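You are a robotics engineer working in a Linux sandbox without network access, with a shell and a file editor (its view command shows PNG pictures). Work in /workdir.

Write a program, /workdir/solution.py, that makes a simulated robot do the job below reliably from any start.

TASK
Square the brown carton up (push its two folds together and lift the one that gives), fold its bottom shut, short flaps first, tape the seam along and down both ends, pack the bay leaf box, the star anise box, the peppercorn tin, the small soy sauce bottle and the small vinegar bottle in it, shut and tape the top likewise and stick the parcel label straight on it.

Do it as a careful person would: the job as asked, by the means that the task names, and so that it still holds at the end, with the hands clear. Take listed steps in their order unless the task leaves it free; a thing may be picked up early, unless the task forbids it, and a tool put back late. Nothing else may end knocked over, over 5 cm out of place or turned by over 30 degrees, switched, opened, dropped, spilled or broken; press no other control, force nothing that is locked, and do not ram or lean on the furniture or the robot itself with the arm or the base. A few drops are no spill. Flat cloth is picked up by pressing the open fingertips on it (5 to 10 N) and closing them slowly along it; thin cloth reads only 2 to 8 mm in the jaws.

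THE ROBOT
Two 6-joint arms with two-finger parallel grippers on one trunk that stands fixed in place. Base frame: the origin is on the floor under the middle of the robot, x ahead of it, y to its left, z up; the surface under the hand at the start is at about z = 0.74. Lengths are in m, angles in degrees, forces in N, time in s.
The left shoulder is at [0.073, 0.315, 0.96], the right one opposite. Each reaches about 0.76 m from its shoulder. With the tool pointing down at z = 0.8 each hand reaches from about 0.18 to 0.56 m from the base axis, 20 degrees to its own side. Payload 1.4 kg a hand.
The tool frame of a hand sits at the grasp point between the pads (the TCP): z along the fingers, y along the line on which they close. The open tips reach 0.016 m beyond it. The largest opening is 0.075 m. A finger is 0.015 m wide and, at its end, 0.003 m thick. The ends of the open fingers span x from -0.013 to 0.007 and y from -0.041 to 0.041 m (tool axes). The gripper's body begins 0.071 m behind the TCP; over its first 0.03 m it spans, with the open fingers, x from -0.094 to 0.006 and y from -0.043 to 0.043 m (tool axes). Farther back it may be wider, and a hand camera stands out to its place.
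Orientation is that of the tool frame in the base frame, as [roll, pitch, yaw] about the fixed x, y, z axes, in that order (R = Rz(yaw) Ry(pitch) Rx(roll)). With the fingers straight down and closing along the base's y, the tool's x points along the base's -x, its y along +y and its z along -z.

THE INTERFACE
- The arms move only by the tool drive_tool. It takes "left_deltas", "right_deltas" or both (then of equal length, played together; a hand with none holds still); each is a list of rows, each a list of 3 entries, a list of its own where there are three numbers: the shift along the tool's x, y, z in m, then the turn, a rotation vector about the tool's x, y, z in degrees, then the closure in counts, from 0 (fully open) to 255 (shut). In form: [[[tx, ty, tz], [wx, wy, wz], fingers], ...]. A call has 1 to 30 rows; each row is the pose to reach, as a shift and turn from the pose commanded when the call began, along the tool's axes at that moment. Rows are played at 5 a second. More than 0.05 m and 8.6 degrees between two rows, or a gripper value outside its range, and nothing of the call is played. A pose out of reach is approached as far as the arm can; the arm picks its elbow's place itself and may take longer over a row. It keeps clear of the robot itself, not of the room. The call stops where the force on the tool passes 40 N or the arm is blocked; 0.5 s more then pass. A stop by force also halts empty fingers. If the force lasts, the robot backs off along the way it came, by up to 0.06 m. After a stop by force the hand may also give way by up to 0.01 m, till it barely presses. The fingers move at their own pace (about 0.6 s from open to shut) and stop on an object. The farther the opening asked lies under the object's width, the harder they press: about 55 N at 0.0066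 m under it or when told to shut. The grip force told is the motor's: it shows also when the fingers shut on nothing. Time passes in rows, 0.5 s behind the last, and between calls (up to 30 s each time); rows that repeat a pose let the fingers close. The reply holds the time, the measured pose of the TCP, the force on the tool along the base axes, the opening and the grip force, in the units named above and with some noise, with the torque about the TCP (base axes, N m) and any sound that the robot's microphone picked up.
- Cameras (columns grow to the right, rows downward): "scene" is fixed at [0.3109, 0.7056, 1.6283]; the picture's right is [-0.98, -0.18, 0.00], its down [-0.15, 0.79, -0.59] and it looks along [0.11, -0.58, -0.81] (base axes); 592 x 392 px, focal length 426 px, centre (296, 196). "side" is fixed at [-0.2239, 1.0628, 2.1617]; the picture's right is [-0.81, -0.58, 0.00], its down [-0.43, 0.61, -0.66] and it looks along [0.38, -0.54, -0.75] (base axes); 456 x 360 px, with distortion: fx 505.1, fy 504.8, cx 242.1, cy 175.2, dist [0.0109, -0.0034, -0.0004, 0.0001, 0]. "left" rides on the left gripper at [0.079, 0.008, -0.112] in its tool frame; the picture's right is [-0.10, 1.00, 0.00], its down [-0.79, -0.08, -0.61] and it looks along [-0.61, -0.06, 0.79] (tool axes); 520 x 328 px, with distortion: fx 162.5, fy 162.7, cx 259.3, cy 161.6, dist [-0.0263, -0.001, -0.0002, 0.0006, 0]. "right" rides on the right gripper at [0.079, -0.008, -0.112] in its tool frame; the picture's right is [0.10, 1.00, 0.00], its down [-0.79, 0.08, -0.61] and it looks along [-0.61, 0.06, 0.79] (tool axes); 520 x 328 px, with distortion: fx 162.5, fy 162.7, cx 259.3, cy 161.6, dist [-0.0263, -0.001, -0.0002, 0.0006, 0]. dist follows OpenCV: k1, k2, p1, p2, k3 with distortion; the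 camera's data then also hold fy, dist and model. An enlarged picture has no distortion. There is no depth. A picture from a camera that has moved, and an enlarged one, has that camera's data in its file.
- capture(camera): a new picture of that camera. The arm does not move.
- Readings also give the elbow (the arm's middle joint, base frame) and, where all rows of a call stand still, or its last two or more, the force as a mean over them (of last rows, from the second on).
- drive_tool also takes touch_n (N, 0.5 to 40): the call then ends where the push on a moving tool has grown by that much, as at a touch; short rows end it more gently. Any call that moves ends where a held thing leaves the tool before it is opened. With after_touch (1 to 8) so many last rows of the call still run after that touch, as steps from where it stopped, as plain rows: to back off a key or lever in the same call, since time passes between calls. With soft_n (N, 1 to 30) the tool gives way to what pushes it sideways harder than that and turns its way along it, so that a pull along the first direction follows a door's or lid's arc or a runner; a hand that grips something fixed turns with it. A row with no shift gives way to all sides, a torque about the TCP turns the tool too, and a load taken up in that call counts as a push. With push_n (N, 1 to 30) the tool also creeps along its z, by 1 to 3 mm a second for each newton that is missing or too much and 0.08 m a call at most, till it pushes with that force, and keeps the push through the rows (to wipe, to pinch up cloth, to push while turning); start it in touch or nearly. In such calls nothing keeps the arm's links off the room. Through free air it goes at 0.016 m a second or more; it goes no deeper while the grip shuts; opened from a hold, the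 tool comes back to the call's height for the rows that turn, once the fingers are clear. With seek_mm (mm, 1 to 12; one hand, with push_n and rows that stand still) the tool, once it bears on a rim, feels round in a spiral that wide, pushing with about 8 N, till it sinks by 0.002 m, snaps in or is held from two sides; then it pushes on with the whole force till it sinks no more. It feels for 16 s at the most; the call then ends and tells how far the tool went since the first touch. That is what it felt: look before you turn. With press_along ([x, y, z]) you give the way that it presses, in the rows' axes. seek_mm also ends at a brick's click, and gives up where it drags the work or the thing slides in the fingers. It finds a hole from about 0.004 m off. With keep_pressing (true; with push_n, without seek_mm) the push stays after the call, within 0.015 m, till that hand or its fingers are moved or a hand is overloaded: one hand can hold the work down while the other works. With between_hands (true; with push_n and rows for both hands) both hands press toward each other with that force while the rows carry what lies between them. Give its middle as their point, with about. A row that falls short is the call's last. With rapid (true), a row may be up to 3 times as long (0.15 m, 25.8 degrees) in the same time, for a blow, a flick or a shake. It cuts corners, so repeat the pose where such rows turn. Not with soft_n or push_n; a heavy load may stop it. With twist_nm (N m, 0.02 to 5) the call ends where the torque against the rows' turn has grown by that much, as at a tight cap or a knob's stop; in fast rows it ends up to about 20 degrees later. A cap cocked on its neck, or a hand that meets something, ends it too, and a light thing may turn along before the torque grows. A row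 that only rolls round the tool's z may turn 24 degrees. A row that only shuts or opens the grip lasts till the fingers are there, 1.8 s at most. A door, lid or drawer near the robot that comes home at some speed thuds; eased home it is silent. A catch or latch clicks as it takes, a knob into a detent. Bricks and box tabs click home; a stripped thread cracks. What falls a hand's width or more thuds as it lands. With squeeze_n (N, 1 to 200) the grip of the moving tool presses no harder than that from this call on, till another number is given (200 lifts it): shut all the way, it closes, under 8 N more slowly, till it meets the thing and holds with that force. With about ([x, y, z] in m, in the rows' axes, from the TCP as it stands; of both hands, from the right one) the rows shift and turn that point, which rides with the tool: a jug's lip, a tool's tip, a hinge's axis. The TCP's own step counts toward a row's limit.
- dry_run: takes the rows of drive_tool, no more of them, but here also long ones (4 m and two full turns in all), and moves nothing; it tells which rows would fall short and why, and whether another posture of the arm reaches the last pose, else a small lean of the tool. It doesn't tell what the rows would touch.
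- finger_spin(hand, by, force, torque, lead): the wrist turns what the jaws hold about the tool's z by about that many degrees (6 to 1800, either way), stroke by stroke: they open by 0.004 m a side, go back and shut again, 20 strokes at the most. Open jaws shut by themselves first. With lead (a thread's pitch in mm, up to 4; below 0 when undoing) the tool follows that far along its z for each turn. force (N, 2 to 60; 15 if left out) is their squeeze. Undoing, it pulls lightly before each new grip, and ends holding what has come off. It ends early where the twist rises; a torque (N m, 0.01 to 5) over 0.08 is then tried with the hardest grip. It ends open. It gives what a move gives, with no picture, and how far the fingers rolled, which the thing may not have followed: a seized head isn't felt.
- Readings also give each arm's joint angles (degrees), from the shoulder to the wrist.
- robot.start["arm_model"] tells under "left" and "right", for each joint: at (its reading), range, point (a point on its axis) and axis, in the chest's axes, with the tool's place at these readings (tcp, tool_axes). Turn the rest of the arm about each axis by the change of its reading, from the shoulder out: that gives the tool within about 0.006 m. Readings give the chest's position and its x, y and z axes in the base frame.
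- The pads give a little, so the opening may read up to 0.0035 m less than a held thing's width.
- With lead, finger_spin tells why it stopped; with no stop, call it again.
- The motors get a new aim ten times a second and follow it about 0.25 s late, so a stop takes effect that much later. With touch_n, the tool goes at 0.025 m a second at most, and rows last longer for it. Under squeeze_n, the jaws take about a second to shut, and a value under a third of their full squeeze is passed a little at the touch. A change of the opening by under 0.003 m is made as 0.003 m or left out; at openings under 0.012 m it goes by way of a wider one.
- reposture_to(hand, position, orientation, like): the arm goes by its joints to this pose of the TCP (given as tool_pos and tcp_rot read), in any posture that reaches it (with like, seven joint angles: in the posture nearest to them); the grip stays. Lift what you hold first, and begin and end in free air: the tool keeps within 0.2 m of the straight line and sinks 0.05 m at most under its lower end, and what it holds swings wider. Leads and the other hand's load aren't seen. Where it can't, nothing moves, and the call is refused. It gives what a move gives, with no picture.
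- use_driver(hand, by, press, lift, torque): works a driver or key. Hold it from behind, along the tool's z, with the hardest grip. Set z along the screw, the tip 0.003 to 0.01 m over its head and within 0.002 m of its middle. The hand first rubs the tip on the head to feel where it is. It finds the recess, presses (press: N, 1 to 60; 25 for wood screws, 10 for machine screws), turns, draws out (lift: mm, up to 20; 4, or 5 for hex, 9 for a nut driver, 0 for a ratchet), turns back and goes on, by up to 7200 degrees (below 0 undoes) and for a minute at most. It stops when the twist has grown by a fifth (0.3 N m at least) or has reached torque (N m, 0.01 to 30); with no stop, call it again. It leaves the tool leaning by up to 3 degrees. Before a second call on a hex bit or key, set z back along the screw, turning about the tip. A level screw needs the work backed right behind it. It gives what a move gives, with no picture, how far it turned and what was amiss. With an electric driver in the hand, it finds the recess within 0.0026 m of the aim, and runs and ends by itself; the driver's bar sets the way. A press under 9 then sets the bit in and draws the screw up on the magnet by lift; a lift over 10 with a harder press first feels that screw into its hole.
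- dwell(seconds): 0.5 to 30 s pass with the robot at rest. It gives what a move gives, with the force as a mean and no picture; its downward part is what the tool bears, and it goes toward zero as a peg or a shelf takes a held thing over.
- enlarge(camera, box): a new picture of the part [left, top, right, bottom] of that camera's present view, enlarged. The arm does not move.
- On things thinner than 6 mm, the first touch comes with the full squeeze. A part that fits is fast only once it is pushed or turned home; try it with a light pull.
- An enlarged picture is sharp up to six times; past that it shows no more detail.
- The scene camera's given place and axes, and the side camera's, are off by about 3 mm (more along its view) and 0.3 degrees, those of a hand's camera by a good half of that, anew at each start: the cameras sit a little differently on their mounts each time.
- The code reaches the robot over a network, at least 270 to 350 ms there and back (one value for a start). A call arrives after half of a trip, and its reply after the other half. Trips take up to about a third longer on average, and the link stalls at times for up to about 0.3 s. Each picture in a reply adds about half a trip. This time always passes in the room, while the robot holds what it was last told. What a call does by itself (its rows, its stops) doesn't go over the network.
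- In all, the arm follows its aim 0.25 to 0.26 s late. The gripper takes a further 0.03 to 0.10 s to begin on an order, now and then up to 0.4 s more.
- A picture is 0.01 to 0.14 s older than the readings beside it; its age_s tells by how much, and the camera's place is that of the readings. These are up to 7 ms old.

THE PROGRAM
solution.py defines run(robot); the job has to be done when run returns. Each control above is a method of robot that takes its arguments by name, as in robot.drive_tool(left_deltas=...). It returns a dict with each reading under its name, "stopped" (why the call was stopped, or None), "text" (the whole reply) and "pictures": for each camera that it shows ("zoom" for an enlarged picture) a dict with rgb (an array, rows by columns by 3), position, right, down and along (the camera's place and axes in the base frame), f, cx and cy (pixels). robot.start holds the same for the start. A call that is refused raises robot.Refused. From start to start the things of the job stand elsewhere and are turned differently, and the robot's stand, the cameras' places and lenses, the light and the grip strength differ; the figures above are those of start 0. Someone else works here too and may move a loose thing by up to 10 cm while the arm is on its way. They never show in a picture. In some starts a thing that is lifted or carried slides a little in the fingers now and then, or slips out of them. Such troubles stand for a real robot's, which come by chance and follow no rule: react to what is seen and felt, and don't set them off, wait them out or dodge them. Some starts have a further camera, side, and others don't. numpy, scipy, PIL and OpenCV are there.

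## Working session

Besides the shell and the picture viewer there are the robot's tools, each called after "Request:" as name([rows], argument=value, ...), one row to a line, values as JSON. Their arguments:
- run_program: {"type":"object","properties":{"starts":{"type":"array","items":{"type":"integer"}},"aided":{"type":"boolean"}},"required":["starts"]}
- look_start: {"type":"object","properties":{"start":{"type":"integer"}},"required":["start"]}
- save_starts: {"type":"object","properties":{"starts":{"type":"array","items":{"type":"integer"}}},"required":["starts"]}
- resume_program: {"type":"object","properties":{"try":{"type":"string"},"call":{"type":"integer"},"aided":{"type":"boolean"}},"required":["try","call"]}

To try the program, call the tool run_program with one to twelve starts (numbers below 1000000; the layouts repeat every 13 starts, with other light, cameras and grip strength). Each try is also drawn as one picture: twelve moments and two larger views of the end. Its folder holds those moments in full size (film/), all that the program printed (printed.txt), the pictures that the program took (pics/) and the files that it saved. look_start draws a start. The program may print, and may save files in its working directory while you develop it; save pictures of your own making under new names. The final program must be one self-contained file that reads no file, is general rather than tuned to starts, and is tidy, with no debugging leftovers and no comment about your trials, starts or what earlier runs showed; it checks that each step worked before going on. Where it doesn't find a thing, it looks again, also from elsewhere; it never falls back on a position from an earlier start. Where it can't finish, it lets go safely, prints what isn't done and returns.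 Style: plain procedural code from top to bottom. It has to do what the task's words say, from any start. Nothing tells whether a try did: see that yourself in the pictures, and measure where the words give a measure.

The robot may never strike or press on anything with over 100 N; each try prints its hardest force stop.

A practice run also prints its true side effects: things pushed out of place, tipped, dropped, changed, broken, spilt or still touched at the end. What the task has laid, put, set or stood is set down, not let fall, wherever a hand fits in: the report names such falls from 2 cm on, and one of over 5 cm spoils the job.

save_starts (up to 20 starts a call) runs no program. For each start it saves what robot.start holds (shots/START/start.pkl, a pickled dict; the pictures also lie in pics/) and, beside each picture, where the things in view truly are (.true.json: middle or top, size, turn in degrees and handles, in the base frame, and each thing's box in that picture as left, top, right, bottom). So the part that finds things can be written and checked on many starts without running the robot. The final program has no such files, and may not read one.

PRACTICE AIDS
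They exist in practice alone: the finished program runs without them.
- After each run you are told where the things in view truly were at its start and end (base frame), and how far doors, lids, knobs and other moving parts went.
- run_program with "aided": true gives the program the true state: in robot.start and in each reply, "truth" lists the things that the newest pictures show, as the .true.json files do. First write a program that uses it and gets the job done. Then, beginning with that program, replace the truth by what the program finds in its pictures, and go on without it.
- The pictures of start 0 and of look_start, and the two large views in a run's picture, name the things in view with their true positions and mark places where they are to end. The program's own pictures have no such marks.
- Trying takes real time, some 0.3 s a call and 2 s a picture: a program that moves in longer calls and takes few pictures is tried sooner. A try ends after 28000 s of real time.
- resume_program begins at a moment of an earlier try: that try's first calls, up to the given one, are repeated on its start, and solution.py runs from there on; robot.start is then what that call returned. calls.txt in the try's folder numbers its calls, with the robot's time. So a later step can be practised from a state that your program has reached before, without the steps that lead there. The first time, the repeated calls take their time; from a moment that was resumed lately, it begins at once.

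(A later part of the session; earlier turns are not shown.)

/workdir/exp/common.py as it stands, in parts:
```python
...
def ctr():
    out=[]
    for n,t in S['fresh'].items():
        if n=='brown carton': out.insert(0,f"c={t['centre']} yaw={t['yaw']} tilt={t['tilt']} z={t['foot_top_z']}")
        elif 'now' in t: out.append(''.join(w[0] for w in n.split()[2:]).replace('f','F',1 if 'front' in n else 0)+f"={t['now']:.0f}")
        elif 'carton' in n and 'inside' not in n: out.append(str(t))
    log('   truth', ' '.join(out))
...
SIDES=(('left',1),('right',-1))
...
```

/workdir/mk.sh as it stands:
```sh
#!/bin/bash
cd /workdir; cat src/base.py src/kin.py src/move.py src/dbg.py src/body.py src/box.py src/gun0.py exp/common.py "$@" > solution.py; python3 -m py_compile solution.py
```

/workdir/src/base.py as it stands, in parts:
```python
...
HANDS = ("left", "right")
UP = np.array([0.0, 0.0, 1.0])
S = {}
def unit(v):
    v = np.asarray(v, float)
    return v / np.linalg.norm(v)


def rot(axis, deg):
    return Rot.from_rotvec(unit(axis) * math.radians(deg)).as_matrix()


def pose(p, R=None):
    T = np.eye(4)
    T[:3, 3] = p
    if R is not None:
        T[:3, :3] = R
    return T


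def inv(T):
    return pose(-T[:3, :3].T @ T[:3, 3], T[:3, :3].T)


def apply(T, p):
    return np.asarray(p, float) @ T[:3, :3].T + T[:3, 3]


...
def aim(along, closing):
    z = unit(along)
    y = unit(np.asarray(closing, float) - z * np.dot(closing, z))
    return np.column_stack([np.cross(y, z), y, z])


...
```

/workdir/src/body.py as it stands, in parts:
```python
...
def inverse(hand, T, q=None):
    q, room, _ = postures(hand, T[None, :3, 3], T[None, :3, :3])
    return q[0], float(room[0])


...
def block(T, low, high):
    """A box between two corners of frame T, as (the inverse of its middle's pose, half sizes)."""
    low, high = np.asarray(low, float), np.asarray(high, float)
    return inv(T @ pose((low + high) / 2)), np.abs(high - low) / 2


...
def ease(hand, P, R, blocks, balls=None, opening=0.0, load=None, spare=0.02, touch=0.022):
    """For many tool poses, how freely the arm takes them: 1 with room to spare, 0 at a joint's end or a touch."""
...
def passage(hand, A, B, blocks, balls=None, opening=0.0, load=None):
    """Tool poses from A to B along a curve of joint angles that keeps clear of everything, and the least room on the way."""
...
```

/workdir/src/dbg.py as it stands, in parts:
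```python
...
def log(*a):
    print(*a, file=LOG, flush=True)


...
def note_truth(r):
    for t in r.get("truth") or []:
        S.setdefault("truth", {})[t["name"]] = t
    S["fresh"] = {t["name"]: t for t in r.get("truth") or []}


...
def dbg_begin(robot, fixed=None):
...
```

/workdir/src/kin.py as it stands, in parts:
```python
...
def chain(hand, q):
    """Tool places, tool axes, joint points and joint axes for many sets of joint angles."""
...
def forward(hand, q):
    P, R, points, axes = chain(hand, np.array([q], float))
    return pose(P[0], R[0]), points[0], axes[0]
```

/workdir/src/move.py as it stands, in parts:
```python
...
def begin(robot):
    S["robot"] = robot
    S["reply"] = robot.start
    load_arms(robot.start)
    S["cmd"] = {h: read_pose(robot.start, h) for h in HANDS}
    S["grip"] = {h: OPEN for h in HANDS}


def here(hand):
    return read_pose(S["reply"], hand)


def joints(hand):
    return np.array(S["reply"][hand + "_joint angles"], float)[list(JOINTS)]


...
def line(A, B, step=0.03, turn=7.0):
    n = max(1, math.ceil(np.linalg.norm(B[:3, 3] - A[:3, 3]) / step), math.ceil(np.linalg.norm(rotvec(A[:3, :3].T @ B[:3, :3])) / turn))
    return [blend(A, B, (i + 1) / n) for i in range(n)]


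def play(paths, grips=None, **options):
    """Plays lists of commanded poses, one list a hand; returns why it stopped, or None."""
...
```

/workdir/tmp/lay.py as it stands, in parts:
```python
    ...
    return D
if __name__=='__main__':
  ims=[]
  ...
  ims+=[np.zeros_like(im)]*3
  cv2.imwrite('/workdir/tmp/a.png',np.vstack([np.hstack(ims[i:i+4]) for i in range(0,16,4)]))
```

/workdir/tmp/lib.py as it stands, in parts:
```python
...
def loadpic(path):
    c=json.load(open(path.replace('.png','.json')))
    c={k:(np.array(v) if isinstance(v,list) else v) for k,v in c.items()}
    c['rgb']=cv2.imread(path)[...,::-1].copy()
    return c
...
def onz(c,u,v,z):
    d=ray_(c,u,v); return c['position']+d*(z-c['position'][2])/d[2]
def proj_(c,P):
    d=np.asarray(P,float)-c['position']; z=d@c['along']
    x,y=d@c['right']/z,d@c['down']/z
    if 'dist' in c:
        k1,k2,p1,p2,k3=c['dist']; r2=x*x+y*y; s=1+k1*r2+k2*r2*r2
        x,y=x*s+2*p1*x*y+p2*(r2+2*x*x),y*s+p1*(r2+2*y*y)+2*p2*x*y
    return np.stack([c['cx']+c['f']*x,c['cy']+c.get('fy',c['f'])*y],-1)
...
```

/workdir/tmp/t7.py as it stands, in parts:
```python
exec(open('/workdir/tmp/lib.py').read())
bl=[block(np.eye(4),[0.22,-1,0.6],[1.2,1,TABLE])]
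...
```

View /workdir/tmp/a.jpg

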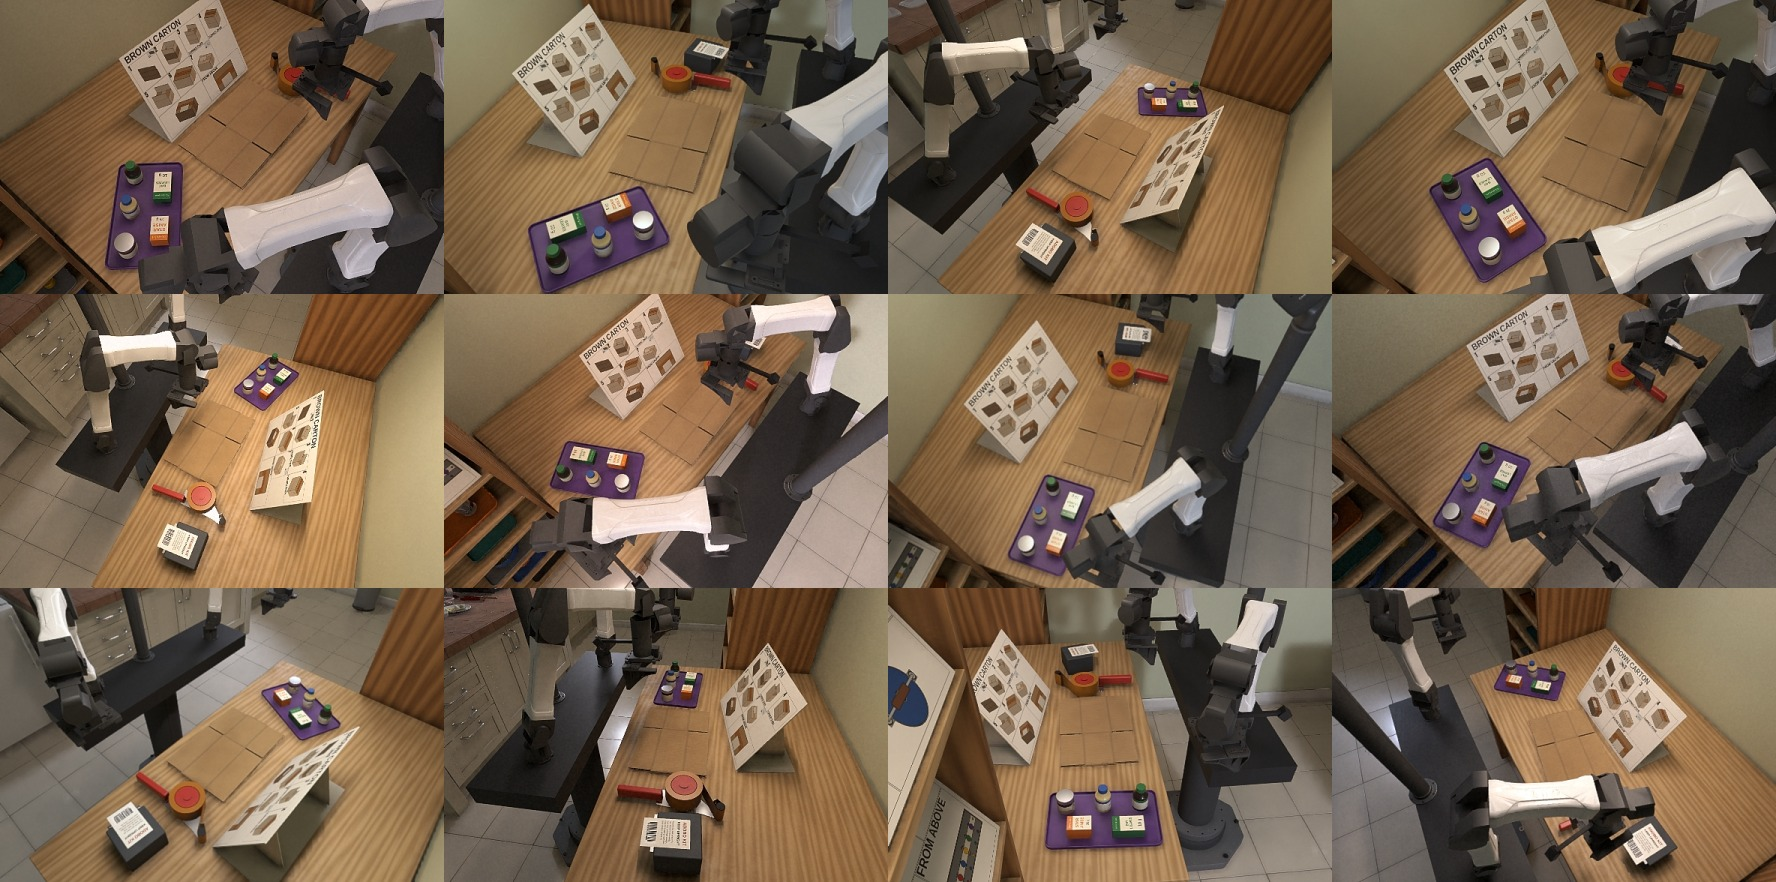

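```bash
cd /workdir && cat > exp/c1.py <<'E'

def run(robot):
    import pickle
    begin(robot); dbg_begin(robot)
    dice=np.random.default_rng(1); data=[]
    for cam in HANDS: note_truth(robot.capture(camera=cam))
    note_truth(robot.start)
    goal=np.array([0.48,0.1,0.76]); Q={}
    for h,s in SIDES:
        bl=[block(np.eye(4),[0.2,-1,0.6],[1.2,1,0.85]),block(np.eye(4),[0.58,-0.3,0.6],[1.2,0.45,1.06]),block(np.eye(4),[-0.3,0.02*s,0.6],[1,-s*0.6,1.6]),block(np.eye(4),[-0.3,0.7*s,0.6],[1,s*1.6,1.6])]
        arm=S['arm'][h]; q=dice.uniform(arm['low'],arm['high'],(120000,6)); q[:,0]=dice.uniform(-35,55,len(q)); q[:,1]=dice.uniform(-30,60,len(q)); q[:,2]=dice.uniform(35,140,len(q))
        P,R,_,_=chain(h,q); C=P+R@np.array([0.079,0,-0.112]); A=R@np.array([-0.61,0,0.79]); d=goal-C
        ok=((d*A).sum(1)/np.linalg.norm(d,axis=1)>0.86)&(P[:,2]<1.15)&(P[:,0]>0.2)&(C[:,2]>0.92)
        ok=np.flatnonzero(ok); ok=ok[ease(h,P[ok],R[ok],bl,None,0.075)>0.6]; q=q[ok]
        pick=[0]
        while len(pick)<22: pick.append(int(np.min([np.linalg.norm((q-q[k])*[1.5,1.5,1.5,1,1,0.8],axis=1) for k in pick],0).argmax()))
        rest=list(q[pick]); last=joints(h); order=[]
        while rest:
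            k=int(np.argmin([np.linalg.norm(r-last) for r in rest])); last=rest.pop(k); order.append(last)
        Q[h]=(order,bl); log(h,len(ok),np.min(order,0).round(),np.max(order,0).round())
    for i in range(22):
        paths={h:passage(h,S['cmd'][h],forward(h,Q[h][0][i])[0],Q[h][1][:2] if i==0 else Q[h][1],None,0.075)[0] for h in HANDS}
        before={h:inverse(h,paths[h][-3])[0] for h in HANDS}
        play(paths)
        for h in HANDS:
            r=robot.capture(camera=h); pic={k:v for k,v in r['pictures'][h].items() if k!='rgb'}
            data.append(dict(hand=h,q=joints(h),cmd=inverse(h,S['cmd'][h])[0],before=before[h],T=here(h),pic=pic,truth=r.get('truth'),F=S['reply'][h+'_contact_force']))
        pickle.dump((data,robot.start['arm_model'],S['truth']),open('cal.pkl','wb'))
E
./mk.sh exp/c1.py
```

```text
(no output)
```

Request:
run_program(starts=[13,3,16], aided=true)

```text
start 13: the program ran to its end; ended at 172 s after 74 calls; force stops 0; side effects: none; picture: runs/064_start13/film.png
truly, at the start (base frame, m): brown carton middle [0.419, 0.047, 0.742], turned -91.0 degrees; bay leaf box middle [0.67, 0.404, 0.76], turned 139.0 degrees; brown carton inside top [0.375, 0.048, 0.818], turned -91.0 degrees; star anise box middle [0.585, 0.306, 0.764], turned 139.0 degrees; peppercorn tin middle [0.497, 0.33, 0.772], turned 139.0 degrees; small soy sauce bottle middle [0.633, 0.49, 0.784], turned 139.0 degrees; small vinegar bottle middle [0.564, 0.411, 0.784], turned 139.0 degrees; parcel label middle [0.461, -0.459, 0.815], turned -94.0 degrees; brown carton back bottom flap middle [0.327, -0.1, 0.751], turned to 0.0 degrees (shut 90.0, open 0.0); brown carton front bottom flap middle [0.331, 0.049, 0.742], turned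 to 0.0 degrees (shut 90.0, open 0.0); brown carton left bottom flap middle [0.335, 0.084, 0.748], turned to 0.0 degrees (shut 90.0, open 0.0); brown carton back wall middle [0.416, -0.103, 0.751], turned to 178.0 degrees (shut 90.0, open 0.0); brown carton left wall middle [0.42, 0.082, 0.748], turned to 2.0 degrees (shut 90.0, open 0.0); brown carton back top flap middle [0.504, -0.105, 0.751], turned to 0.0 degrees (shut 90.0, open 0.0); brown carton front top flap middle [0.508, 0.045, 0.742], turned to 0.0 degrees (shut 90.0, open 0.0); brown carton left top flap middle [0.505, 0.08, 0.748], turned to 0.0 degrees (shut 90.0, open 0.0)
truly, at the end (base frame, m): brown carton middle [0.419, 0.047, 0.742], turned -91.0 degrees; bay leaf box middle [0.67, 0.404, 0.76], turned 139.0 degrees; brown carton inside top [0.375, 0.048, 0.818], turned -91.0 degrees; star anise box middle [0.585, 0.306, 0.764], turned 139.0 degrees; peppercorn tin middle [0.497, 0.33, 0.772], turned 139.0 degrees; small soy sauce bottle middle [0.633, 0.49, 0.784], turned 139.0 degrees; small vinegar bottle middle [0.564, 0.411, 0.784], turned 139.0 degrees; parcel label middle [0.461, -0.459, 0.815], turned -94.0 degrees; red tape gun middle [0.469, -0.287, 0.769], turned -4.0 degrees; label feeder middle [0.487, -0.46, 0.777], turned -94.0 degrees; goods tray middle [0.596, 0.383, 0.746], turned 139.0 degrees; brown carton back top flap middle [0.504, -0.105, 0.751], turned to 0.0 degrees (shut 90.0, open 0.0); carton leaflet middle [0.77, -0.053, 0.873], turned -94.0 degrees; brown carton back wall middle [0.416, -0.103, 0.751], turned to 178.0 degrees (shut 90.0, open 0.0); brown carton left wall middle [0.42, 0.082, 0.748], turned to 2.0 degrees (shut 90.0, open 0.0); brown carton left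 top flap middle [0.505, 0.08, 0.748], turned to 0.0 degrees (shut 90.0, open 0.0)
truly, parts that move: brown carton back bottom flap turns from 90 (shut) to 0 (open) degrees: 0 at the start, 0 to 0 on the way, 0 at the end; brown carton front bottom flap turns from 90 (shut) to 0 (open) degrees: 0 at the start, 0 to 0 on the way, 0 at the end; brown carton left bottom flap turns from 90 (shut) to 0 (open) degrees: 0 at the start, 0 to 0 on the way, 0 at the end; brown carton back wall turns from 90 (shut) to 0 (open) degrees: 178 at the start, 178 to 178 on the way, 178 at the end; brown carton left wall turns from 90 (shut) to 0 (open) degrees: 2 at the start, 2 to 2 on the way, 2 at the end; brown carton back top flap turns from 90 (shut) to 0 (open) degrees: 0 at the start, 0 to 0 on the way, 0 at the end; brown carton front top flap turns from 90 (shut) to 0 (open) degrees: 0 at the start, 0 to 0 on the way, 0 at the end; brown carton left top flap turns from 90 (shut) to 0 (open) degrees: 0 at the start, 0 to 0 on the way, 0 at the end

start 3: the program ran to its end; ended at 182 s after 76 calls; force stops 0; side effects: none; picture: runs/064_start3/film.png
truly, at the start (base frame, m): bay leaf box middle [0.612, 0.527, 0.76], turned 118.0 degrees; brown carton inside top [0.365, 0.2, 0.818], turned -90.0 degrees; star anise box middle [0.497, 0.467, 0.764], turned 118.0 degrees; peppercorn tin middle [0.423, 0.521, 0.772], turned 118.0 degrees; small soy sauce bottle middle [0.609, 0.62, 0.784], turned 118.0 degrees; small vinegar bottle middle [0.516, 0.571, 0.784], turned 118.0 degrees; parcel label middle [0.444, -0.31, 0.815], turned -90.0 degrees; brown carton back bottom flap middle [0.321, 0.05, 0.751], turned to 0.0 degrees (shut 90.0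, open 0.0); brown carton back wall middle [0.41, 0.05, 0.751], turned to 178.0 degrees (shut 90.0, open 0.0); brown carton front bottom flap middle [0.321, 0.2, 0.742], turned to 0.0 degrees (shut 90.0, open 0.0); red tape gun middle [0.43, -0.16, 0.769], turned 0.0 degrees; brown carton left bottom flap middle [0.325, 0.235, 0.748], turned to 0.0 degrees (shut 90.0, open 0.0); brown carton back top flap middle [0.499, 0.05, 0.751], turned to 0.0 degrees (shut 90.0, open 0.0); brown carton left wall middle [0.41, 0.235, 0.748], turned to 2.0 degrees (shut 90.0, open 0.0); brown carton front top flap middle [0.499, 0.2, 0.742], turned to 0.0 degrees (shut 90.0, open 0.0); brown carton left top flap middle [0.495, 0.235, 0.748], turned to 0.0 degrees (shut 90.0, open 0.0)
truly, at the end (base frame, m): bay leaf box middle [0.612, 0.527, 0.76], turned 118.0 degrees; brown carton inside top [0.365, 0.2, 0.818], turned -90.0 degrees; star anise box middle [0.497, 0.467, 0.764], turned 118.0 degrees; peppercorn tin middle [0.423, 0.521, 0.772], turned 118.0 degrees; small soy sauce bottle middle [0.609, 0.62, 0.784], turned 118.0 degrees; small vinegar bottle middle [0.516, 0.571, 0.784], turned 118.0 degrees; parcel label middle [0.444, -0.31, 0.815], turned -90.0 degrees; brown carton left wall middle [0.41, 0.235, 0.748], turned to 2.0 degrees (shut 90.0, open 0.0); brown carton front top flap middle [0.499, 0.2, 0.742], turned to 0.0 degrees (shut 90.0, open 0.0); brown carton left top flap middle [0.495, 0.235, 0.748], turned to 0.0 degrees (shut 90.0, open 0.0); brown carton back wall middle [0.41, 0.05, 0.751], turned to 178.0 degrees (shut 90.0, open 0.0); brown carton back top flap middle [0.499, 0.05, 0.751], turned to 0.0 degrees (shut 90.0, open 0.0); brown carton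 front bottom flap middle [0.321, 0.2, 0.742], turned to 0.0 degrees (shut 90.0, open 0.0); brown carton left bottom flap middle [0.325, 0.235, 0.748], turned to 0.0 degrees (shut 90.0, open 0.0); label feeder middle [0.47, -0.31, 0.777], turned -90.0 degrees; brown carton back bottom flap middle [0.321, 0.05, 0.751], turned to 0.0 degrees (shut 90.0, open 0.0)
truly, parts that move: brown carton back bottom flap turns from 90 (shut) to 0 (open) degrees: 0 at the start, 0 to 0 on the way, 0 at the end; brown carton back wall turns from 90 (shut) to 0 (open) degrees: 178 at the start, 178 to 178 on the way, 178 at the end; brown carton front bottom flap turns from 90 (shut) to 0 (open) degrees: 0 at the start, 0 to 0 on the way, 0 at the end; brown carton left bottom flap turns from 90 (shut) to 0 (open) degrees: 0 at the start, 0 to 0 on the way, 0 at the end; brown carton back top flap turns from 90 (shut) to 0 (open) degrees: 0 at the start, 0 to 0 on the way, 0 at the end; brown carton left wall turns from 90 (shut) to 0 (open) degrees: 2 at the start, 2 to 2 on the way, 2 at the end; brown carton front top flap turns from 90 (shut) to 0 (open) degrees: 0 at the start, 0 to 0 on the way, 0 at the end; brown carton left top flap turns from 90 (shut) to 0 (open) degrees: 0 at the start, 0 to 0 on the way, 0 at the end

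start 16: the program ran to its end; ended at 183 s after 76 calls; force stops 0; side effects: none; picture: runs/064_start16/film.png
truly, at the start (base frame, m): brown carton middle [0.41, 0.2, 0.742], turned -90.0 degrees; bay leaf box middle [0.612, 0.527, 0.76], turned 118.0 degrees; brown carton inside top [0.365, 0.2, 0.818], turned -90.0 degrees; star anise box middle [0.497, 0.467, 0.764], turned 118.0 degrees; peppercorn tin middle [0.423, 0.521, 0.772], turned 118.0 degrees; small soy sauce bottle middle [0.609, 0.62, 0.784], turned 118.0 degrees; small vinegar bottle middle [0.516, 0.571, 0.784], turned 118.0 degrees; parcel label middle [0.444, -0.31, 0.815], turned -90.0 degrees; label feeder middle [0.47, -0.31, 0.777], turned -90.0 degrees; red tape gun middle [0.43, -0.16, 0.769], turned 0.0 degrees; brown carton right wall middle [0.41, 0.015, 0.744], turned to 2.0 degrees (shut 90.0, open 0.0); brown carton right bottom flap middle [0.325, 0.015, 0.744], turned to -0.0 degrees (shut 90.0, open 0.0); brown carton back wall middle [0.41, 0.05, 0.751], turned to 178.0 degrees (shut 90.0, open 0.0); brown carton back bottom flap middle [0.321, 0.05, 0.751], turned to 0.0 degrees (shut 90.0, open 0.0); brown carton back top flap middle [0.499, 0.05, 0.751], turned to 0.0 degrees (shut 90.0, open 0.0); brown carton left bottom flap middle [0.325, 0.235, 0.748], turned to 0.0 degrees (shut 90.0, open 0.0)
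truly, at the end (base frame, m): brown carton middle [0.41, 0.2, 0.742], turned -90.0 degrees; bay leaf box middle [0.612, 0.527, 0.76], turned 118.0 degrees; brown carton inside top [0.365, 0.2, 0.818], turned -90.0 degrees; star anise box middle [0.497, 0.467, 0.764], turned 118.0 degrees; peppercorn tin middle [0.423, 0.521, 0.772], turned 118.0 degrees; small soy sauce bottle middle [0.609, 0.62, 0.784], turned 118.0 degrees; small vinegar bottle middle [0.516, 0.571, 0.784], turned 118.0 degrees; parcel label middle [0.444, -0.31, 0.815], turned -90.0 degrees; brown carton left wall middle [0.41, 0.235, 0.748], turned to 2.0 degrees (shut 90.0, open 0.0); brown carton front top flap middle [0.499, 0.2, 0.742], turned to 0.0 degrees (shut 90.0, open 0.0); brown carton left top flap middle [0.495, 0.235, 0.748], turned to 0.0 degrees (shut 90.0, open 0.0); brown carton back wall middle [0.41, 0.05, 0.751], turned to 178.0 degrees (shut 90.0, open 0.0); brown carton back top flap middle [0.499, 0.05, 0.751], turned to 0.0 degrees (shut 90.0, open 0.0); brown carton front bottom flap middle [0.321, 0.2, 0.742], turned to 0.0 degrees (shut 90.0, open 0.0); brown carton left bottom flap middle [0.325, 0.235, 0.748], turned to 0.0 degrees (shut 90.0, open 0.0); label feeder middle [0.47, -0.31, 0.777], turned -90.0 degrees
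truly, parts that move: brown carton right wall turns from 90 (shut) to 0 (open) degrees: 2 at the start, 2 to 2 on the way, 2 at the end; brown carton right bottom flap turns from 90 (shut) to 0 (open) degrees: -0 at the start, -0 to -0 on the way, -0 at the end; brown carton back wall turns from 90 (shut) to 0 (open) degrees: 178 at the start, 178 to 178 on the way, 178 at the end; brown carton back bottom flap turns from 90 (shut) to 0 (open) degrees: 0 at the start, 0 to 0 on the way, 0 at the end; brown carton back top flap turns from 90 (shut) to 0 (open) degrees: 0 at the start, 0 to 0 on the way, 0 at the end; brown carton left bottom flap turns from 90 (shut) to 0 (open) degrees: 0 at the start, 0 to 0 on the way, 0 at the end; brown carton left wall turns from 90 (shut) to 0 (open) degrees: 2 at the start, 2 to 2 on the way, 2 at the end; brown carton front bottom flap turns from 90 (shut) to 0 (open) degrees: 0 at the start, 0 to 0 on the way, 0 at the end
```

```bash
cd /workdir && cat > tmp/cal.py <<'E'
exec(open('/workdir/tmp/lib.py').read())
def cub(t):
    h=np.array(t['size'])/2
    return apply(pose(t['centre'],rot(UP,t['yaw'])),[[a*h[0],b*h[1],c*h[2]] for a in(-1,1) for b in(-1,1) for c in(-1,1)])
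def cyl(t,parts):
    a=np.linspace(0,2*np.pi,24,endpoint=False); c=t['centre']; z0=t['foot_top_z'][0]
    return np.vstack([np.column_stack([c[0]+r*np.cos(a),c[1]+r*np.sin(a),0*a+z0+z]) for r,z in parts])
def model(t,yaw):
    n=t['name']
    if n in('bay leaf box','star anise box','parcel label'): return cub(t)
    if 'tin' in n: return cyl(t,[(0.025,0),(0.025,0.056)])
    if 'bottle' in n: return cyl(t,[(0.022,0),(0.022,0.05),(0.014,0.081)])
    d={'back wall':(0.101,0.22),'left wall':(0.101,0.15),'back top flap':(0.076,0.214),'back bottom flap':(0.076,0.214),'left top flap':(0.0735,0.144),'left bottom flap':(0.0735,0.144)}.get(n.replace('brown carton ',''))
    if d: return cub(dict(centre=t['centre'],yaw=yaw+90,size=[*d,0.0035]))
def campose(d,yaw):
    c=d['pic']; c={k:(np.array(v) if isinstance(v,list) else v) for k,v in c.items()}
    C=pose(c['position'],Rot.from_matrix(np.column_stack([c['right'],c['down'],c['along']])).as_matrix())
    ms=[(model(t,yaw),np.array(t['box'],float)) for t in d['truth'] if 'box' in t and model(t,yaw) is not None and t['box'][0]>1 and t['box'][1]>1 and t['box'][2]<518 and t['box'][3]<326]
    if len(ms)<5: return None
    def cam(x): 
        D=pose(C[:3,3]+x[:3],Rot.from_rotvec(x[3:]).as_matrix()@C[:3,:3]); return D
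    def res(x):
        D=cam(x); cc=dict(c,position=D[:3,3],right=D[:3,0],down=D[:3,1],along=D[:3,2]); out=[]
        for P,b in ms:
            uv=proj_(cc,P); out+=list(np.r_[uv.min(0),uv.max(0)]-b)
        return np.array(out)
    x=np.zeros(6)
    for s in (4,1.0,0.6): r=least_squares(res,x,loss='cauchy',f_scale=s,x_scale=0.01); x=r.x
    e=res(x); good=np.abs(e)<1.5
    cov=np.linalg.inv(r.jac.T@r.jac+1e-6*np.eye(6))*0.25
    return cam(x),C,good.sum(),np.sqrt((e[good]**2).mean()),cov
if __name__=='__main__':
  out={}
  for run in sys.argv[1:]:
    data,am,tr_=pickle.load(open(f'runs/{run}/cal.pkl','rb')); yaw=tr_['brown carton inside']['yaw']; rows=[]
    for d in data:
        r=campose(d,yaw)
        if r is None or r[2]<14: continue
        D,C,n,rms,cov=r; T=D@inv(C)@d['T']; h=d['hand']
        rows.append(dict(d,Ttrue=T,dq=inverse(h,T)[0]-inverse(h,d['T'])[0],n=n,rms=rms,cov=cov,D=D,C=C))
    out[run]=rows
    for h in HANDS:
        R=[r for r in rows if r['hand']==h]; dq=np.array([r['dq'] for r in R]); dp=np.array([r['Ttrue'][:3,3]-r['T'][:3,3] for r in R])*1000
        print(run,h,len(R),'rms',np.median([r['rms'] for r in R]).round(2),'sig mm',np.median([np.sqrt(np.diag(r['cov'])[:3]).max()*1000 for r in R]).round(1),'dq',dq.mean(0).round(1),'sd',dq.std(0).round(1),'dp',dp.mean(0).round(),dp.std(0).round())
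  pickle.dump(out,open('tmp/cal_out.pkl','wb'))
E
python3 tmp/cal.py 064_start13 064_start3 064_start16
```

```text
064_start13 left 0 rms nan sig mm nan dq nan sd nan dp nan nan
064_start13 right 0 rms nan sig mm nan dq nan sd nan dp nan nan
064_start3 left 0 rms nan sig mm nan dq nan sd nan dp nan nan
064_start3 right 0 rms nan sig mm nan dq nan sd nan dp nan nan
064_start16 left 0 rms nan sig mm nan dq nan sd nan dp nan nan
064_start16 right 0 rms nan sig mm nan dq nan sd nan dp nan nan
numpy/_core/fromnumeric.py:3860: RuntimeWarning: Mean of empty slice.
  return _methods._mean(a, axis=axis, dtype=dtype,
numpy/_core/_methods.py:144: RuntimeWarning: invalid value encountered in scalar divide
  ret = ret.dtype.type(ret / rcount)
/workdir/tmp/cal.py:44: RuntimeWarning: Mean of empty slice.
  print(run,h,len(R),'rms',np.median([r['rms'] for r in R]).round(2),'sig mm',np.median([np.sqrt(np.diag(r['cov'])[:3]).max()*1000 for r in R]).round(1),'dq',dq.mean(0).round(1),'sd',dq.std(0).round(1),'dp',dp.mean(0).round(),dp.std(0).round())
numpy/_core/_methods.py:222: RuntimeWarning: Degrees of freedom <= 0 for slice
  ret = _var(a, axis=axis, dtype=dtype, out=out, ddof=ddof,
numpy/_core/_methods.py:180: RuntimeWarning: invalid value encountered in divide
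  arrmean = um.true_divide(arrmean, div, out=arrmean,
numpy/_core/_methods.py:214: RuntimeWarning: invalid value encountered in scalar divide
  ret = ret.dtype.type(ret / rcount)
```

```bash
cd /workdir && cat runs/064_start13/log.txt; ls runs/064_start13/pics | head -12; python3 -c "
import pickle
data,am,tr=pickle.load(open('runs/064_start13/cal.pkl','rb'))
print(len(data))
for d in data[:6]:
    print(d['hand'],d['q'],[(t['name'][-14:],t.get('box')) for t in d['truth']])
print(data[0]['pic'])
"
```

```text
left 1856 [ -35.  -28.   45.  -75.   18. -109.] [ 53.  39. 138.  79. 157. 107.]
right 1683 [ -34.  -29.   49.  -77.   11. -109.] [ 54.  59. 140.  79. 125. 107.]
000_left.json
000_left.png
000_right.json
000_right.png
000_scene.json
000_scene.png
000_side.json
000_side.png
001_left.json
001_left.png
002_right.json
002_right.png
44
left [-27.8  38.7  77.5  78.9  56.6 -50.8] [('brown carton', None), ('bay leaf box', None), (' carton inside', None), ('star anise box', None), ('peppercorn tin', None), ('y sauce bottle', None), ('vinegar bottle', None), ('parcel label', None), ('ck bottom flap', None), ('rton back wall', None), ('nt bottom flap', None), ('ft bottom flap', None), ('goods tray', None), ('rton left wall', None), (' back top flap', None), ('front top flap', None)]
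right [23.1 37.  90.7 78.6 43.6  3.7] [('brown carton', None), ('bay leaf box', None), (' carton inside', None), ('star anise box', None), ('peppercorn tin', None), ('y sauce bottle', None), ('vinegar bottle', None), ('parcel label', None), ('ck bottom flap', None), ('rton back wall', None), ('nt bottom flap', None), ('ft bottom flap', None), ('goods tray', None), ('rton left wall', None), (' back top flap', None), ('front top flap', None)]
left [13.1 29.1 61.3 74.9 78.3 -2.9] [('brown carton', None), ('bay leaf box', None), (' carton inside', None), ('star anise box', None), ('peppercorn tin', None), ('y sauce bottle', None), ('vinegar bottle', None), ('parcel label', None), ('rton left wall', None), (' left top flap', None), ('ft bottom flap', None), ('front top flap', None), ('nt bottom flap', None), ('goods tray', None), ('rton back wall', None), (' back top flap', None)]
right [  4.2 -17.7  89.4  75.3  82.5 -31.7] [('brown carton', None), ('bay leaf box', None), (' carton inside', None), ('star anise box', None), ('peppercorn tin', None), ('y sauce bottle', None), ('vinegar bottle', None), ('parcel label', None), ('rton left wall', None), (' left top flap', None), ('ft bottom flap', None), ('front top flap', None), ('nt bottom flap', None), ('goods tray', None), ('rton back wall', None), (' back top flap', None)]
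left [ 18.8 -11.5  90.2  79.8  72.  -23.7] [('bay leaf box', None), (' carton inside', None), ('star anise box', None), ('peppercorn tin', None), ('y sauce bottle', None), ('vinegar bottle', None), ('parcel label', None), ('ck bottom flap', None), ('ft bottom flap', None), ('ht bottom flap', None), ('nt bottom flap', None), ('rton left wall', None), ('rton back wall', None), (' left top flap', None), (' back top flap', None), ('front top flap', None)]
right [ 53.4 -22.1  99.2  70.8  95.5 -43.1] [('bay leaf box', None), (' carton inside', None), ('star anise box', None), ('peppercorn tin', None), ('y sauce bottle', None), ('vinegar bottle', None), ('parcel label', None), ('ck bottom flap', None), ('ft bottom flap', None), ('nt bottom flap', None), ('rton left wall', None), ('rton back wall', None), (' left top flap', None), (' back top flap', None), ('front top flap', None), ('red tape gun', None)]
{'position': array([0.315 , 0.4956, 0.9629]), 'right': array([ 0.4264,  0.7472, -0.5099]), 'down': array([0.6732, 0.1144, 0.7306]), 'along': array([ 0.6042, -0.6548, -0.4542]), 'f': 162.5, 'cx': 259.3, 'cy': 161.6, 'fy': 162.7, 'dist': array([-0.0263, -0.001 , -0.0002,  0.0006,  0.    ]), 'model': 'radial', 'age_s': 0.04}
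```

```bash
cd /workdir && python3 -c "
import cv2,numpy as np,glob
f=sorted(glob.glob('runs/064_start13/pics/*.png'))[6:]
ims=[cv2.imread(x) for x in f[::5][:9]]
cv2.imwrite('tmp/a.jpg',np.vstack([np.hstack(ims[i:i+3]) for i in range(0,9,3)]),[1,92])
"
```

```text
(no output)
```

View /workdir/tmp/a.jpg

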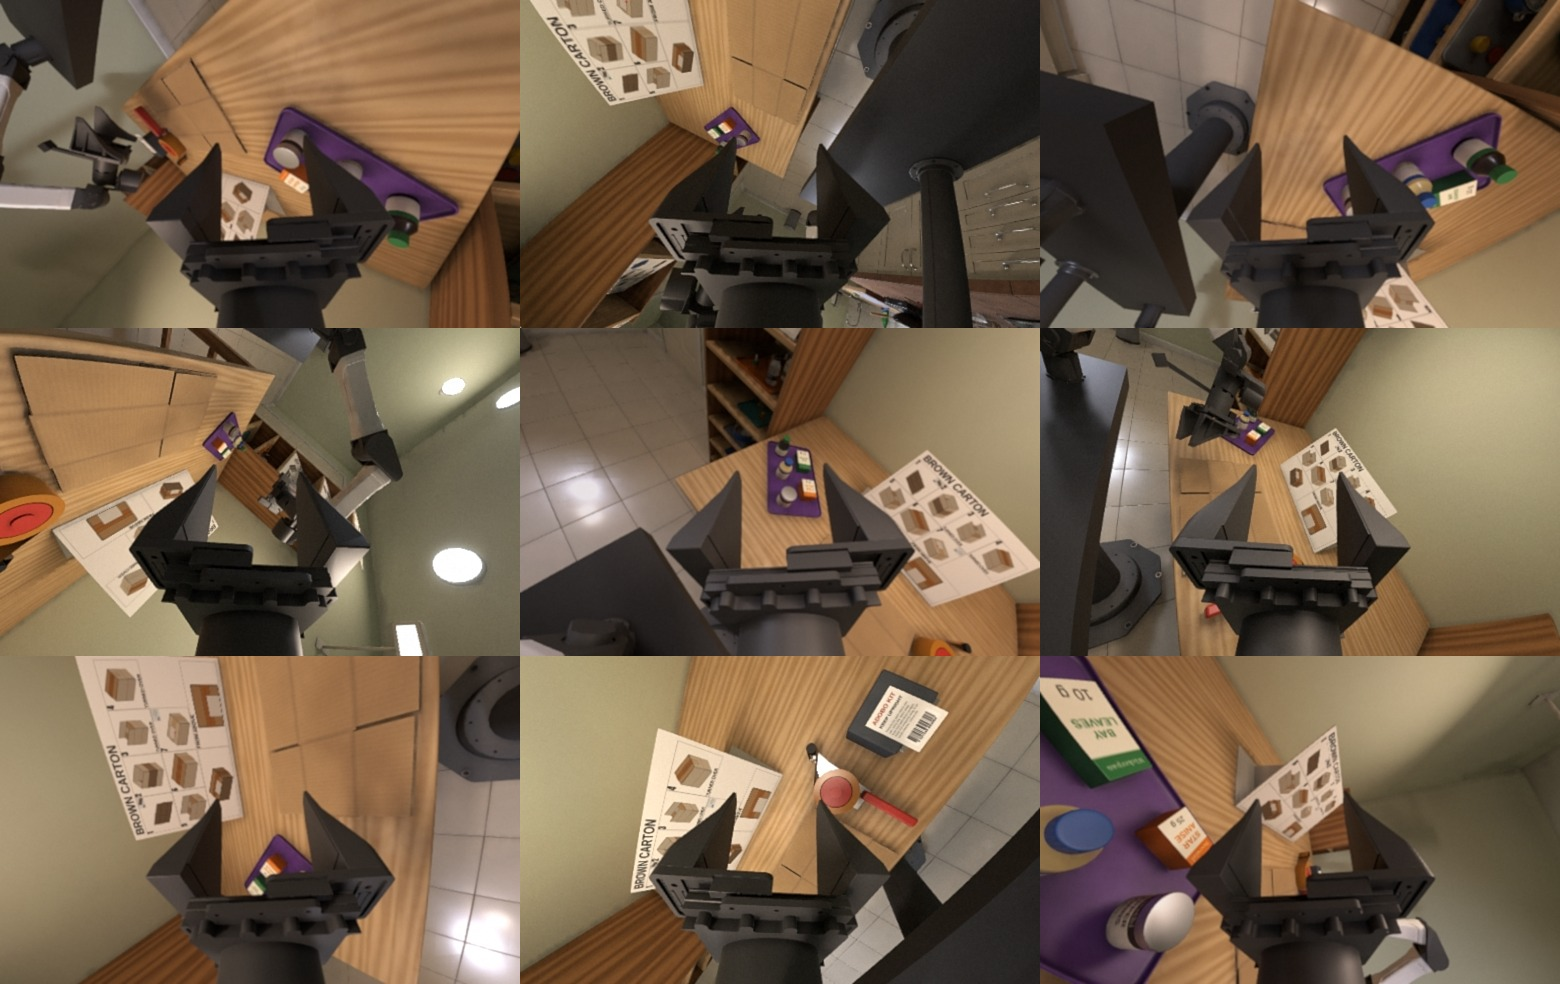

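```bash
cd /workdir && cat > tmp/ba.py <<'E'
exec(open('/workdir/tmp/lib.py').read())
import itertools,time
from scipy.sparse import lil_matrix
FACES=[aim([0,0,-1],[1,0,0]),aim([1,0,-0.3],[0,0,-1]),aim([0,1,-0.3],[0,0,-1]),aim([0,-1,-0.3],[0,0,-1]),aim([-1,0,-0.3],[0,0,-1])]
sift=cv2.SIFT_create(contrastThreshold=0.012,edgeThreshold=12); 
def feats(c,hand):
    g=cv2.cvtColor(c['rgb'],cv2.COLOR_RGB2GRAY); m=np.full(g.shape,255,np.uint8)
    if hand: cv2.fillPoly(m,[np.array([[210,130],[228,130],[228,222],[295,222],[295,130],[312,130],[385,215],[365,262],[335,328],[170,328],[150,262],[128,215]])],0)
    f=260 if hand else 330; n=int(f*1.1); u,v=np.meshgrid(np.arange(-n,n),np.arange(-n,n)); rays=[];des=[]
    for F in FACES:
        d=np.stack([u/f,v/f,np.ones_like(u)],-1)@F.T; z=d@c['along']; 
        uv=proj_(c,c['position']+d).astype(np.float32); uv[z/np.linalg.norm(d,axis=2)<0.42]=-10
        mm=cv2.erode(cv2.remap(m,uv[...,0],uv[...,1],cv2.INTER_NEAREST),np.ones((11,11),np.uint8))
        if mm.mean()<8: continue
        im=cv2.remap(g,uv[...,0],uv[...,1],cv2.INTER_CUBIC,borderMode=cv2.BORDER_REPLICATE)
        k=sift.detect(im,mm); seen=set(); kk=[]
        for p in sorted(k,key=lambda p:-p.response)[:500]:
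            if p.pt not in seen and p.size>2.2: seen.add(p.pt); p.angle=0; kk.append(p)
        if not kk: continue
        kk,D=sift.compute(im,kk); P=np.array([p.pt for p in kk]); r=np.column_stack([(P-n)/f,np.ones(len(P))])@F.T
        rays.append(r/np.linalg.norm(r,axis=1,keepdims=True)); D=np.sqrt(D/D.sum(1,keepdims=True)); des.append(D)
    return np.vstack(rays),np.vstack(des)
def epi(a,b,t):
    na,nb=np.cross(t,a),np.cross(t,b)
    return (na*b).sum(-1)/np.sqrt((na**2).sum(-1)+(nb**2).sum(-1)+1e-9)
def solve(run):
    data,am,tr_=pickle.load(open(f'runs/{run}/cal.pkl','rb'))
    fs=sorted(glob.glob(f'runs/{run}/pics/*.png')); hands=[f for f in fs if 'left' in f or 'right' in f][-44:]; fixed=[f for f in fs if 'scene' in f or 'side' in f]
    cams=[loadpic(f) for f in hands+fixed]; Fe=[feats(c,i<44) for i,c in enumerate(cams)]
    C=np.array([c['position'] for c in cams]); M=[]
    for i,j in itertools.combinations(range(len(cams)),2):
        (a,da),(b,db)=Fe[i],Fe[j]; t=C[j]-C[i]
        if np.linalg.norm(t)<0.04: continue
        sim=da@db.T; k=sim.argmax(1); best=sim[np.arange(len(a)),k]; mutual=sim.argmax(0)[k]==np.arange(len(a))
        s2=np.where(b[k]@b.T>0.9997,0,sim).max(1)
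        ok=mutual&(np.sqrt(2-2*best+1e-6)<0.75*np.sqrt(2-2*s2))&(np.abs(epi(a,b[k],unit(t)))<0.11)&(b[k]@t<a@t+0.1*np.linalg.norm(t))
        if ok.sum()>=5: M+=[(i,j,*a[n],*b[k[n]]) for n in np.flatnonzero(ok)]
    M=np.array(M); I,J=M[:,0].astype(int),M[:,1].astype(int); A,B=M[:,2:5],M[:,5:8]; N=len(cams)
    prior=np.array([[0.012]*3+[0.06]*3]*44+[[0.004]*3+[0.005]*3]*len(fixed)).ravel()
    def res(x):
        X=x.reshape(N,6); R=Rot.from_rotvec(X[:,3:]).as_matrix(); P=C+X[:,:3]
        return epi(np.einsum('nij,nj->ni',R[I],A),np.einsum('nij,nj->ni',R[J],B),P[J]-P[I])
    x=np.zeros(6*N); rows=np.arange(len(M))
    for s in [0.05]*3+[0.02]*3+[0.01]*3+[0.005]*4+[0.0025]*5:
        e=res(x); w=1/(1+(e/s)**2)**2/s**2*0.25; Jm=np.zeros((len(M),6*N))
        X=x.reshape(N,6); R=Rot.from_rotvec(X[:,3:]).as_matrix(); P=C+X[:,:3]; a,b,t=np.einsum('nij,nj->ni',R[I],A),np.einsum('nij,nj->ni',R[J],B),P[J]-P[I]
        for k in range(3):
            d=np.eye(3)[k]*1e-6; g=(epi(a,b,t+d)-e)/1e-6; Jm[rows,6*J+k]=g; Jm[rows,6*I+k]=-g
            Jm[rows,6*I+3+k]=(epi(a+np.cross(d,a),b,t)-e)/1e-6; Jm[rows,6*J+3+k]=(epi(a,b+np.cross(d,b),t)-e)/1e-6
        H=Jm.T@(Jm*w[:,None])+np.diag(1/prior**2); x=x-np.linalg.solve(H,Jm.T@(w*e)+x/prior**2)
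    e=res(x); good=np.abs(e)<0.004; cov=np.linalg.inv(H); X=x.reshape(N,6); out=[]
    print(run,'matches',len(M),'good',good.sum(),'rms',np.degrees(e[good].std()).round(3),'fixed',[(np.round(X[k,:3]*1000),np.degrees(X[k,3:]).round(1),int((good&((I==k)|(J==k))).sum())) for k in range(44,N)])
    for k,d in enumerate(data):
        n=(good&((I==k)|(J==k))).sum(); D=pose(C[k]+X[k,:3],Rot.from_rotvec(X[k,3:]).as_matrix())@pose(-C[k]); T=D@d['T']; h=d['hand']
        out.append(dict(d,Ttrue=T,n=n,X=X[k],C=C[k],cov=cov[6*k:6*k+6,6*k:6*k+6],dq=inverse(h,T)[0]-inverse(h,d['T'])[0]))
    for h in HANDS:
        R=[r for r in out if r['hand']==h and r['n']>40]; dq=np.array([r['dq'] for r in R]); dp=np.array([r['Ttrue'][:3,3]-r['T'][:3,3] for r in R])*1000
        print('  ',h,len(R),'dq',np.median(dq,0).round(1),'sd',dq.std(0).round(1),'dp',dp.mean(0).round(),dp.std(0).round())
    pickle.dump((out,M[good],C,X),open(f'tmp/ba_{run}.pkl','wb'))
if __name__=='__main__':
    for run in sys.argv[1:]: solve(run)
E
time python3 tmp/ba.py 064_start13 064_start3 064_start16
```

```text
064_start13 matches 30799 good 24367 rms 0.074 fixed [(array([-4.,  3.,  4.]), array([-0. , -0. , -0.1]), 815), (array([-3.,  0.,  1.]), array([-0.1,  0.2, -0.1]), 115)]
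   left 22 dq [ 1.   1.2 -0.7  1.6  2.6 -0.4] sd [1.  0.6 1.2 1.6 0.7 1.5] dp [-0.  0. -6.] [5. 6. 5.]
   right 22 dq [ 0.5 -0.3 -0.4  2.  -1.1 -1.4] sd [0.7 0.6 1.  1.8 0.9 1.4] dp [-3.  3.  1.] [4. 4. 5.]
064_start3 matches 31629 good 24538 rms 0.076 fixed [(array([ 0.,  2., -1.]), array([0.1, 0.1, 0.1]), 118), (array([0., 0., 0.]), array([-0. , -0. ,  0.1]), 114)]
   left 22 dq [-0.   0.6 -0.2  0.6  0.4 -1.1] sd [0.3 0.6 0.8 1.1 0.5 0.7] dp [ 1.  1. -3.] [2. 2. 2.]
   right 21 dq [-0.4 -1.   0.2 -1.2 -0.4  1.2] sd [0.9 1.1 1.8 2.4 0.9 1.9] dp [ 1. -1.  5.] [3. 4. 3.]
064_start16 matches 31692 good 24416 rms 0.076 fixed [(array([ 2.,  1., -1.]), array([ 0.1, -0.1,  0.2]), 934), (array([-3.,  2., -2.]), array([0.2, 0.2, 0.3]), 188)]
   left 22 dq [-0.   1.1 -0.7  0.6  0.3 -1.6] sd [0.7 0.8 1.1 1.4 0.4 1.1] dp [ 4.  1. -4.] [3. 3. 2.]
   right 21 dq [-0.6 -1.5  0.  -1.  -0.5  1.8] sd [1.2 1.2 1.5 2.3 1.1 2.4] dp [-2. -1.  7.] [3. 4. 4.]/workdir/tmp/ba.py:12: RuntimeWarning: overflow encountered in cast
  uv=proj_(c,c['position']+d).astype(np.float32); uv[z/np.linalg.norm(d,axis=2)<0.42]=-10
<string>:18: RuntimeWarning: divide by zero encountered in divide
<string>:21: RuntimeWarning: invalid value encountered in add

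real	2m6.646s
user	2m32.756s
sys	0m17.848s
```

```bash
cd /workdir && cat > tmp/fit.py <<'E'
exec(open('/workdir/tmp/lib.py').read())
im=np.full((1000,1800,3),255,np.uint8)
for r,run in enumerate(['064_start13','064_start3','064_start16']):
    out=pickle.load(open(f'tmp/ba_{run}.pkl','rb'))[0]
    for hi,h in enumerate(HANDS):
        R=[d for d in out if d['hand']==h and d['n']>60]
        for j in range(6):
            x0,y0=j*300,(r*2+hi)*166
            cv2.rectangle(im,(x0,y0),(x0+299,y0+165),(0,0,0),1); cv2.line(im,(x0,y0+83),(x0+299,y0+83),(200,200,200),1)
            cv2.putText(im,f'{run[4:]} {h} j{j+1}',(x0+3,y0+12),0,0.4,(0,0,0),1)
            q=np.array([d['q'][j] for d in R])
            for d in R:
                up=d['cmd'][j]>d['q'][j]
                cv2.circle(im,(int(x0+10+280*(d['q'][j]-q.min())/np.ptp(q)),int(y0+83-16*d['dq'][j])),3,(0,0,255) if up else (255,0,0),-1)
cv2.imwrite('tmp/a.png',im)
E
python3 tmp/fit.py
```

```text
(no output)
```

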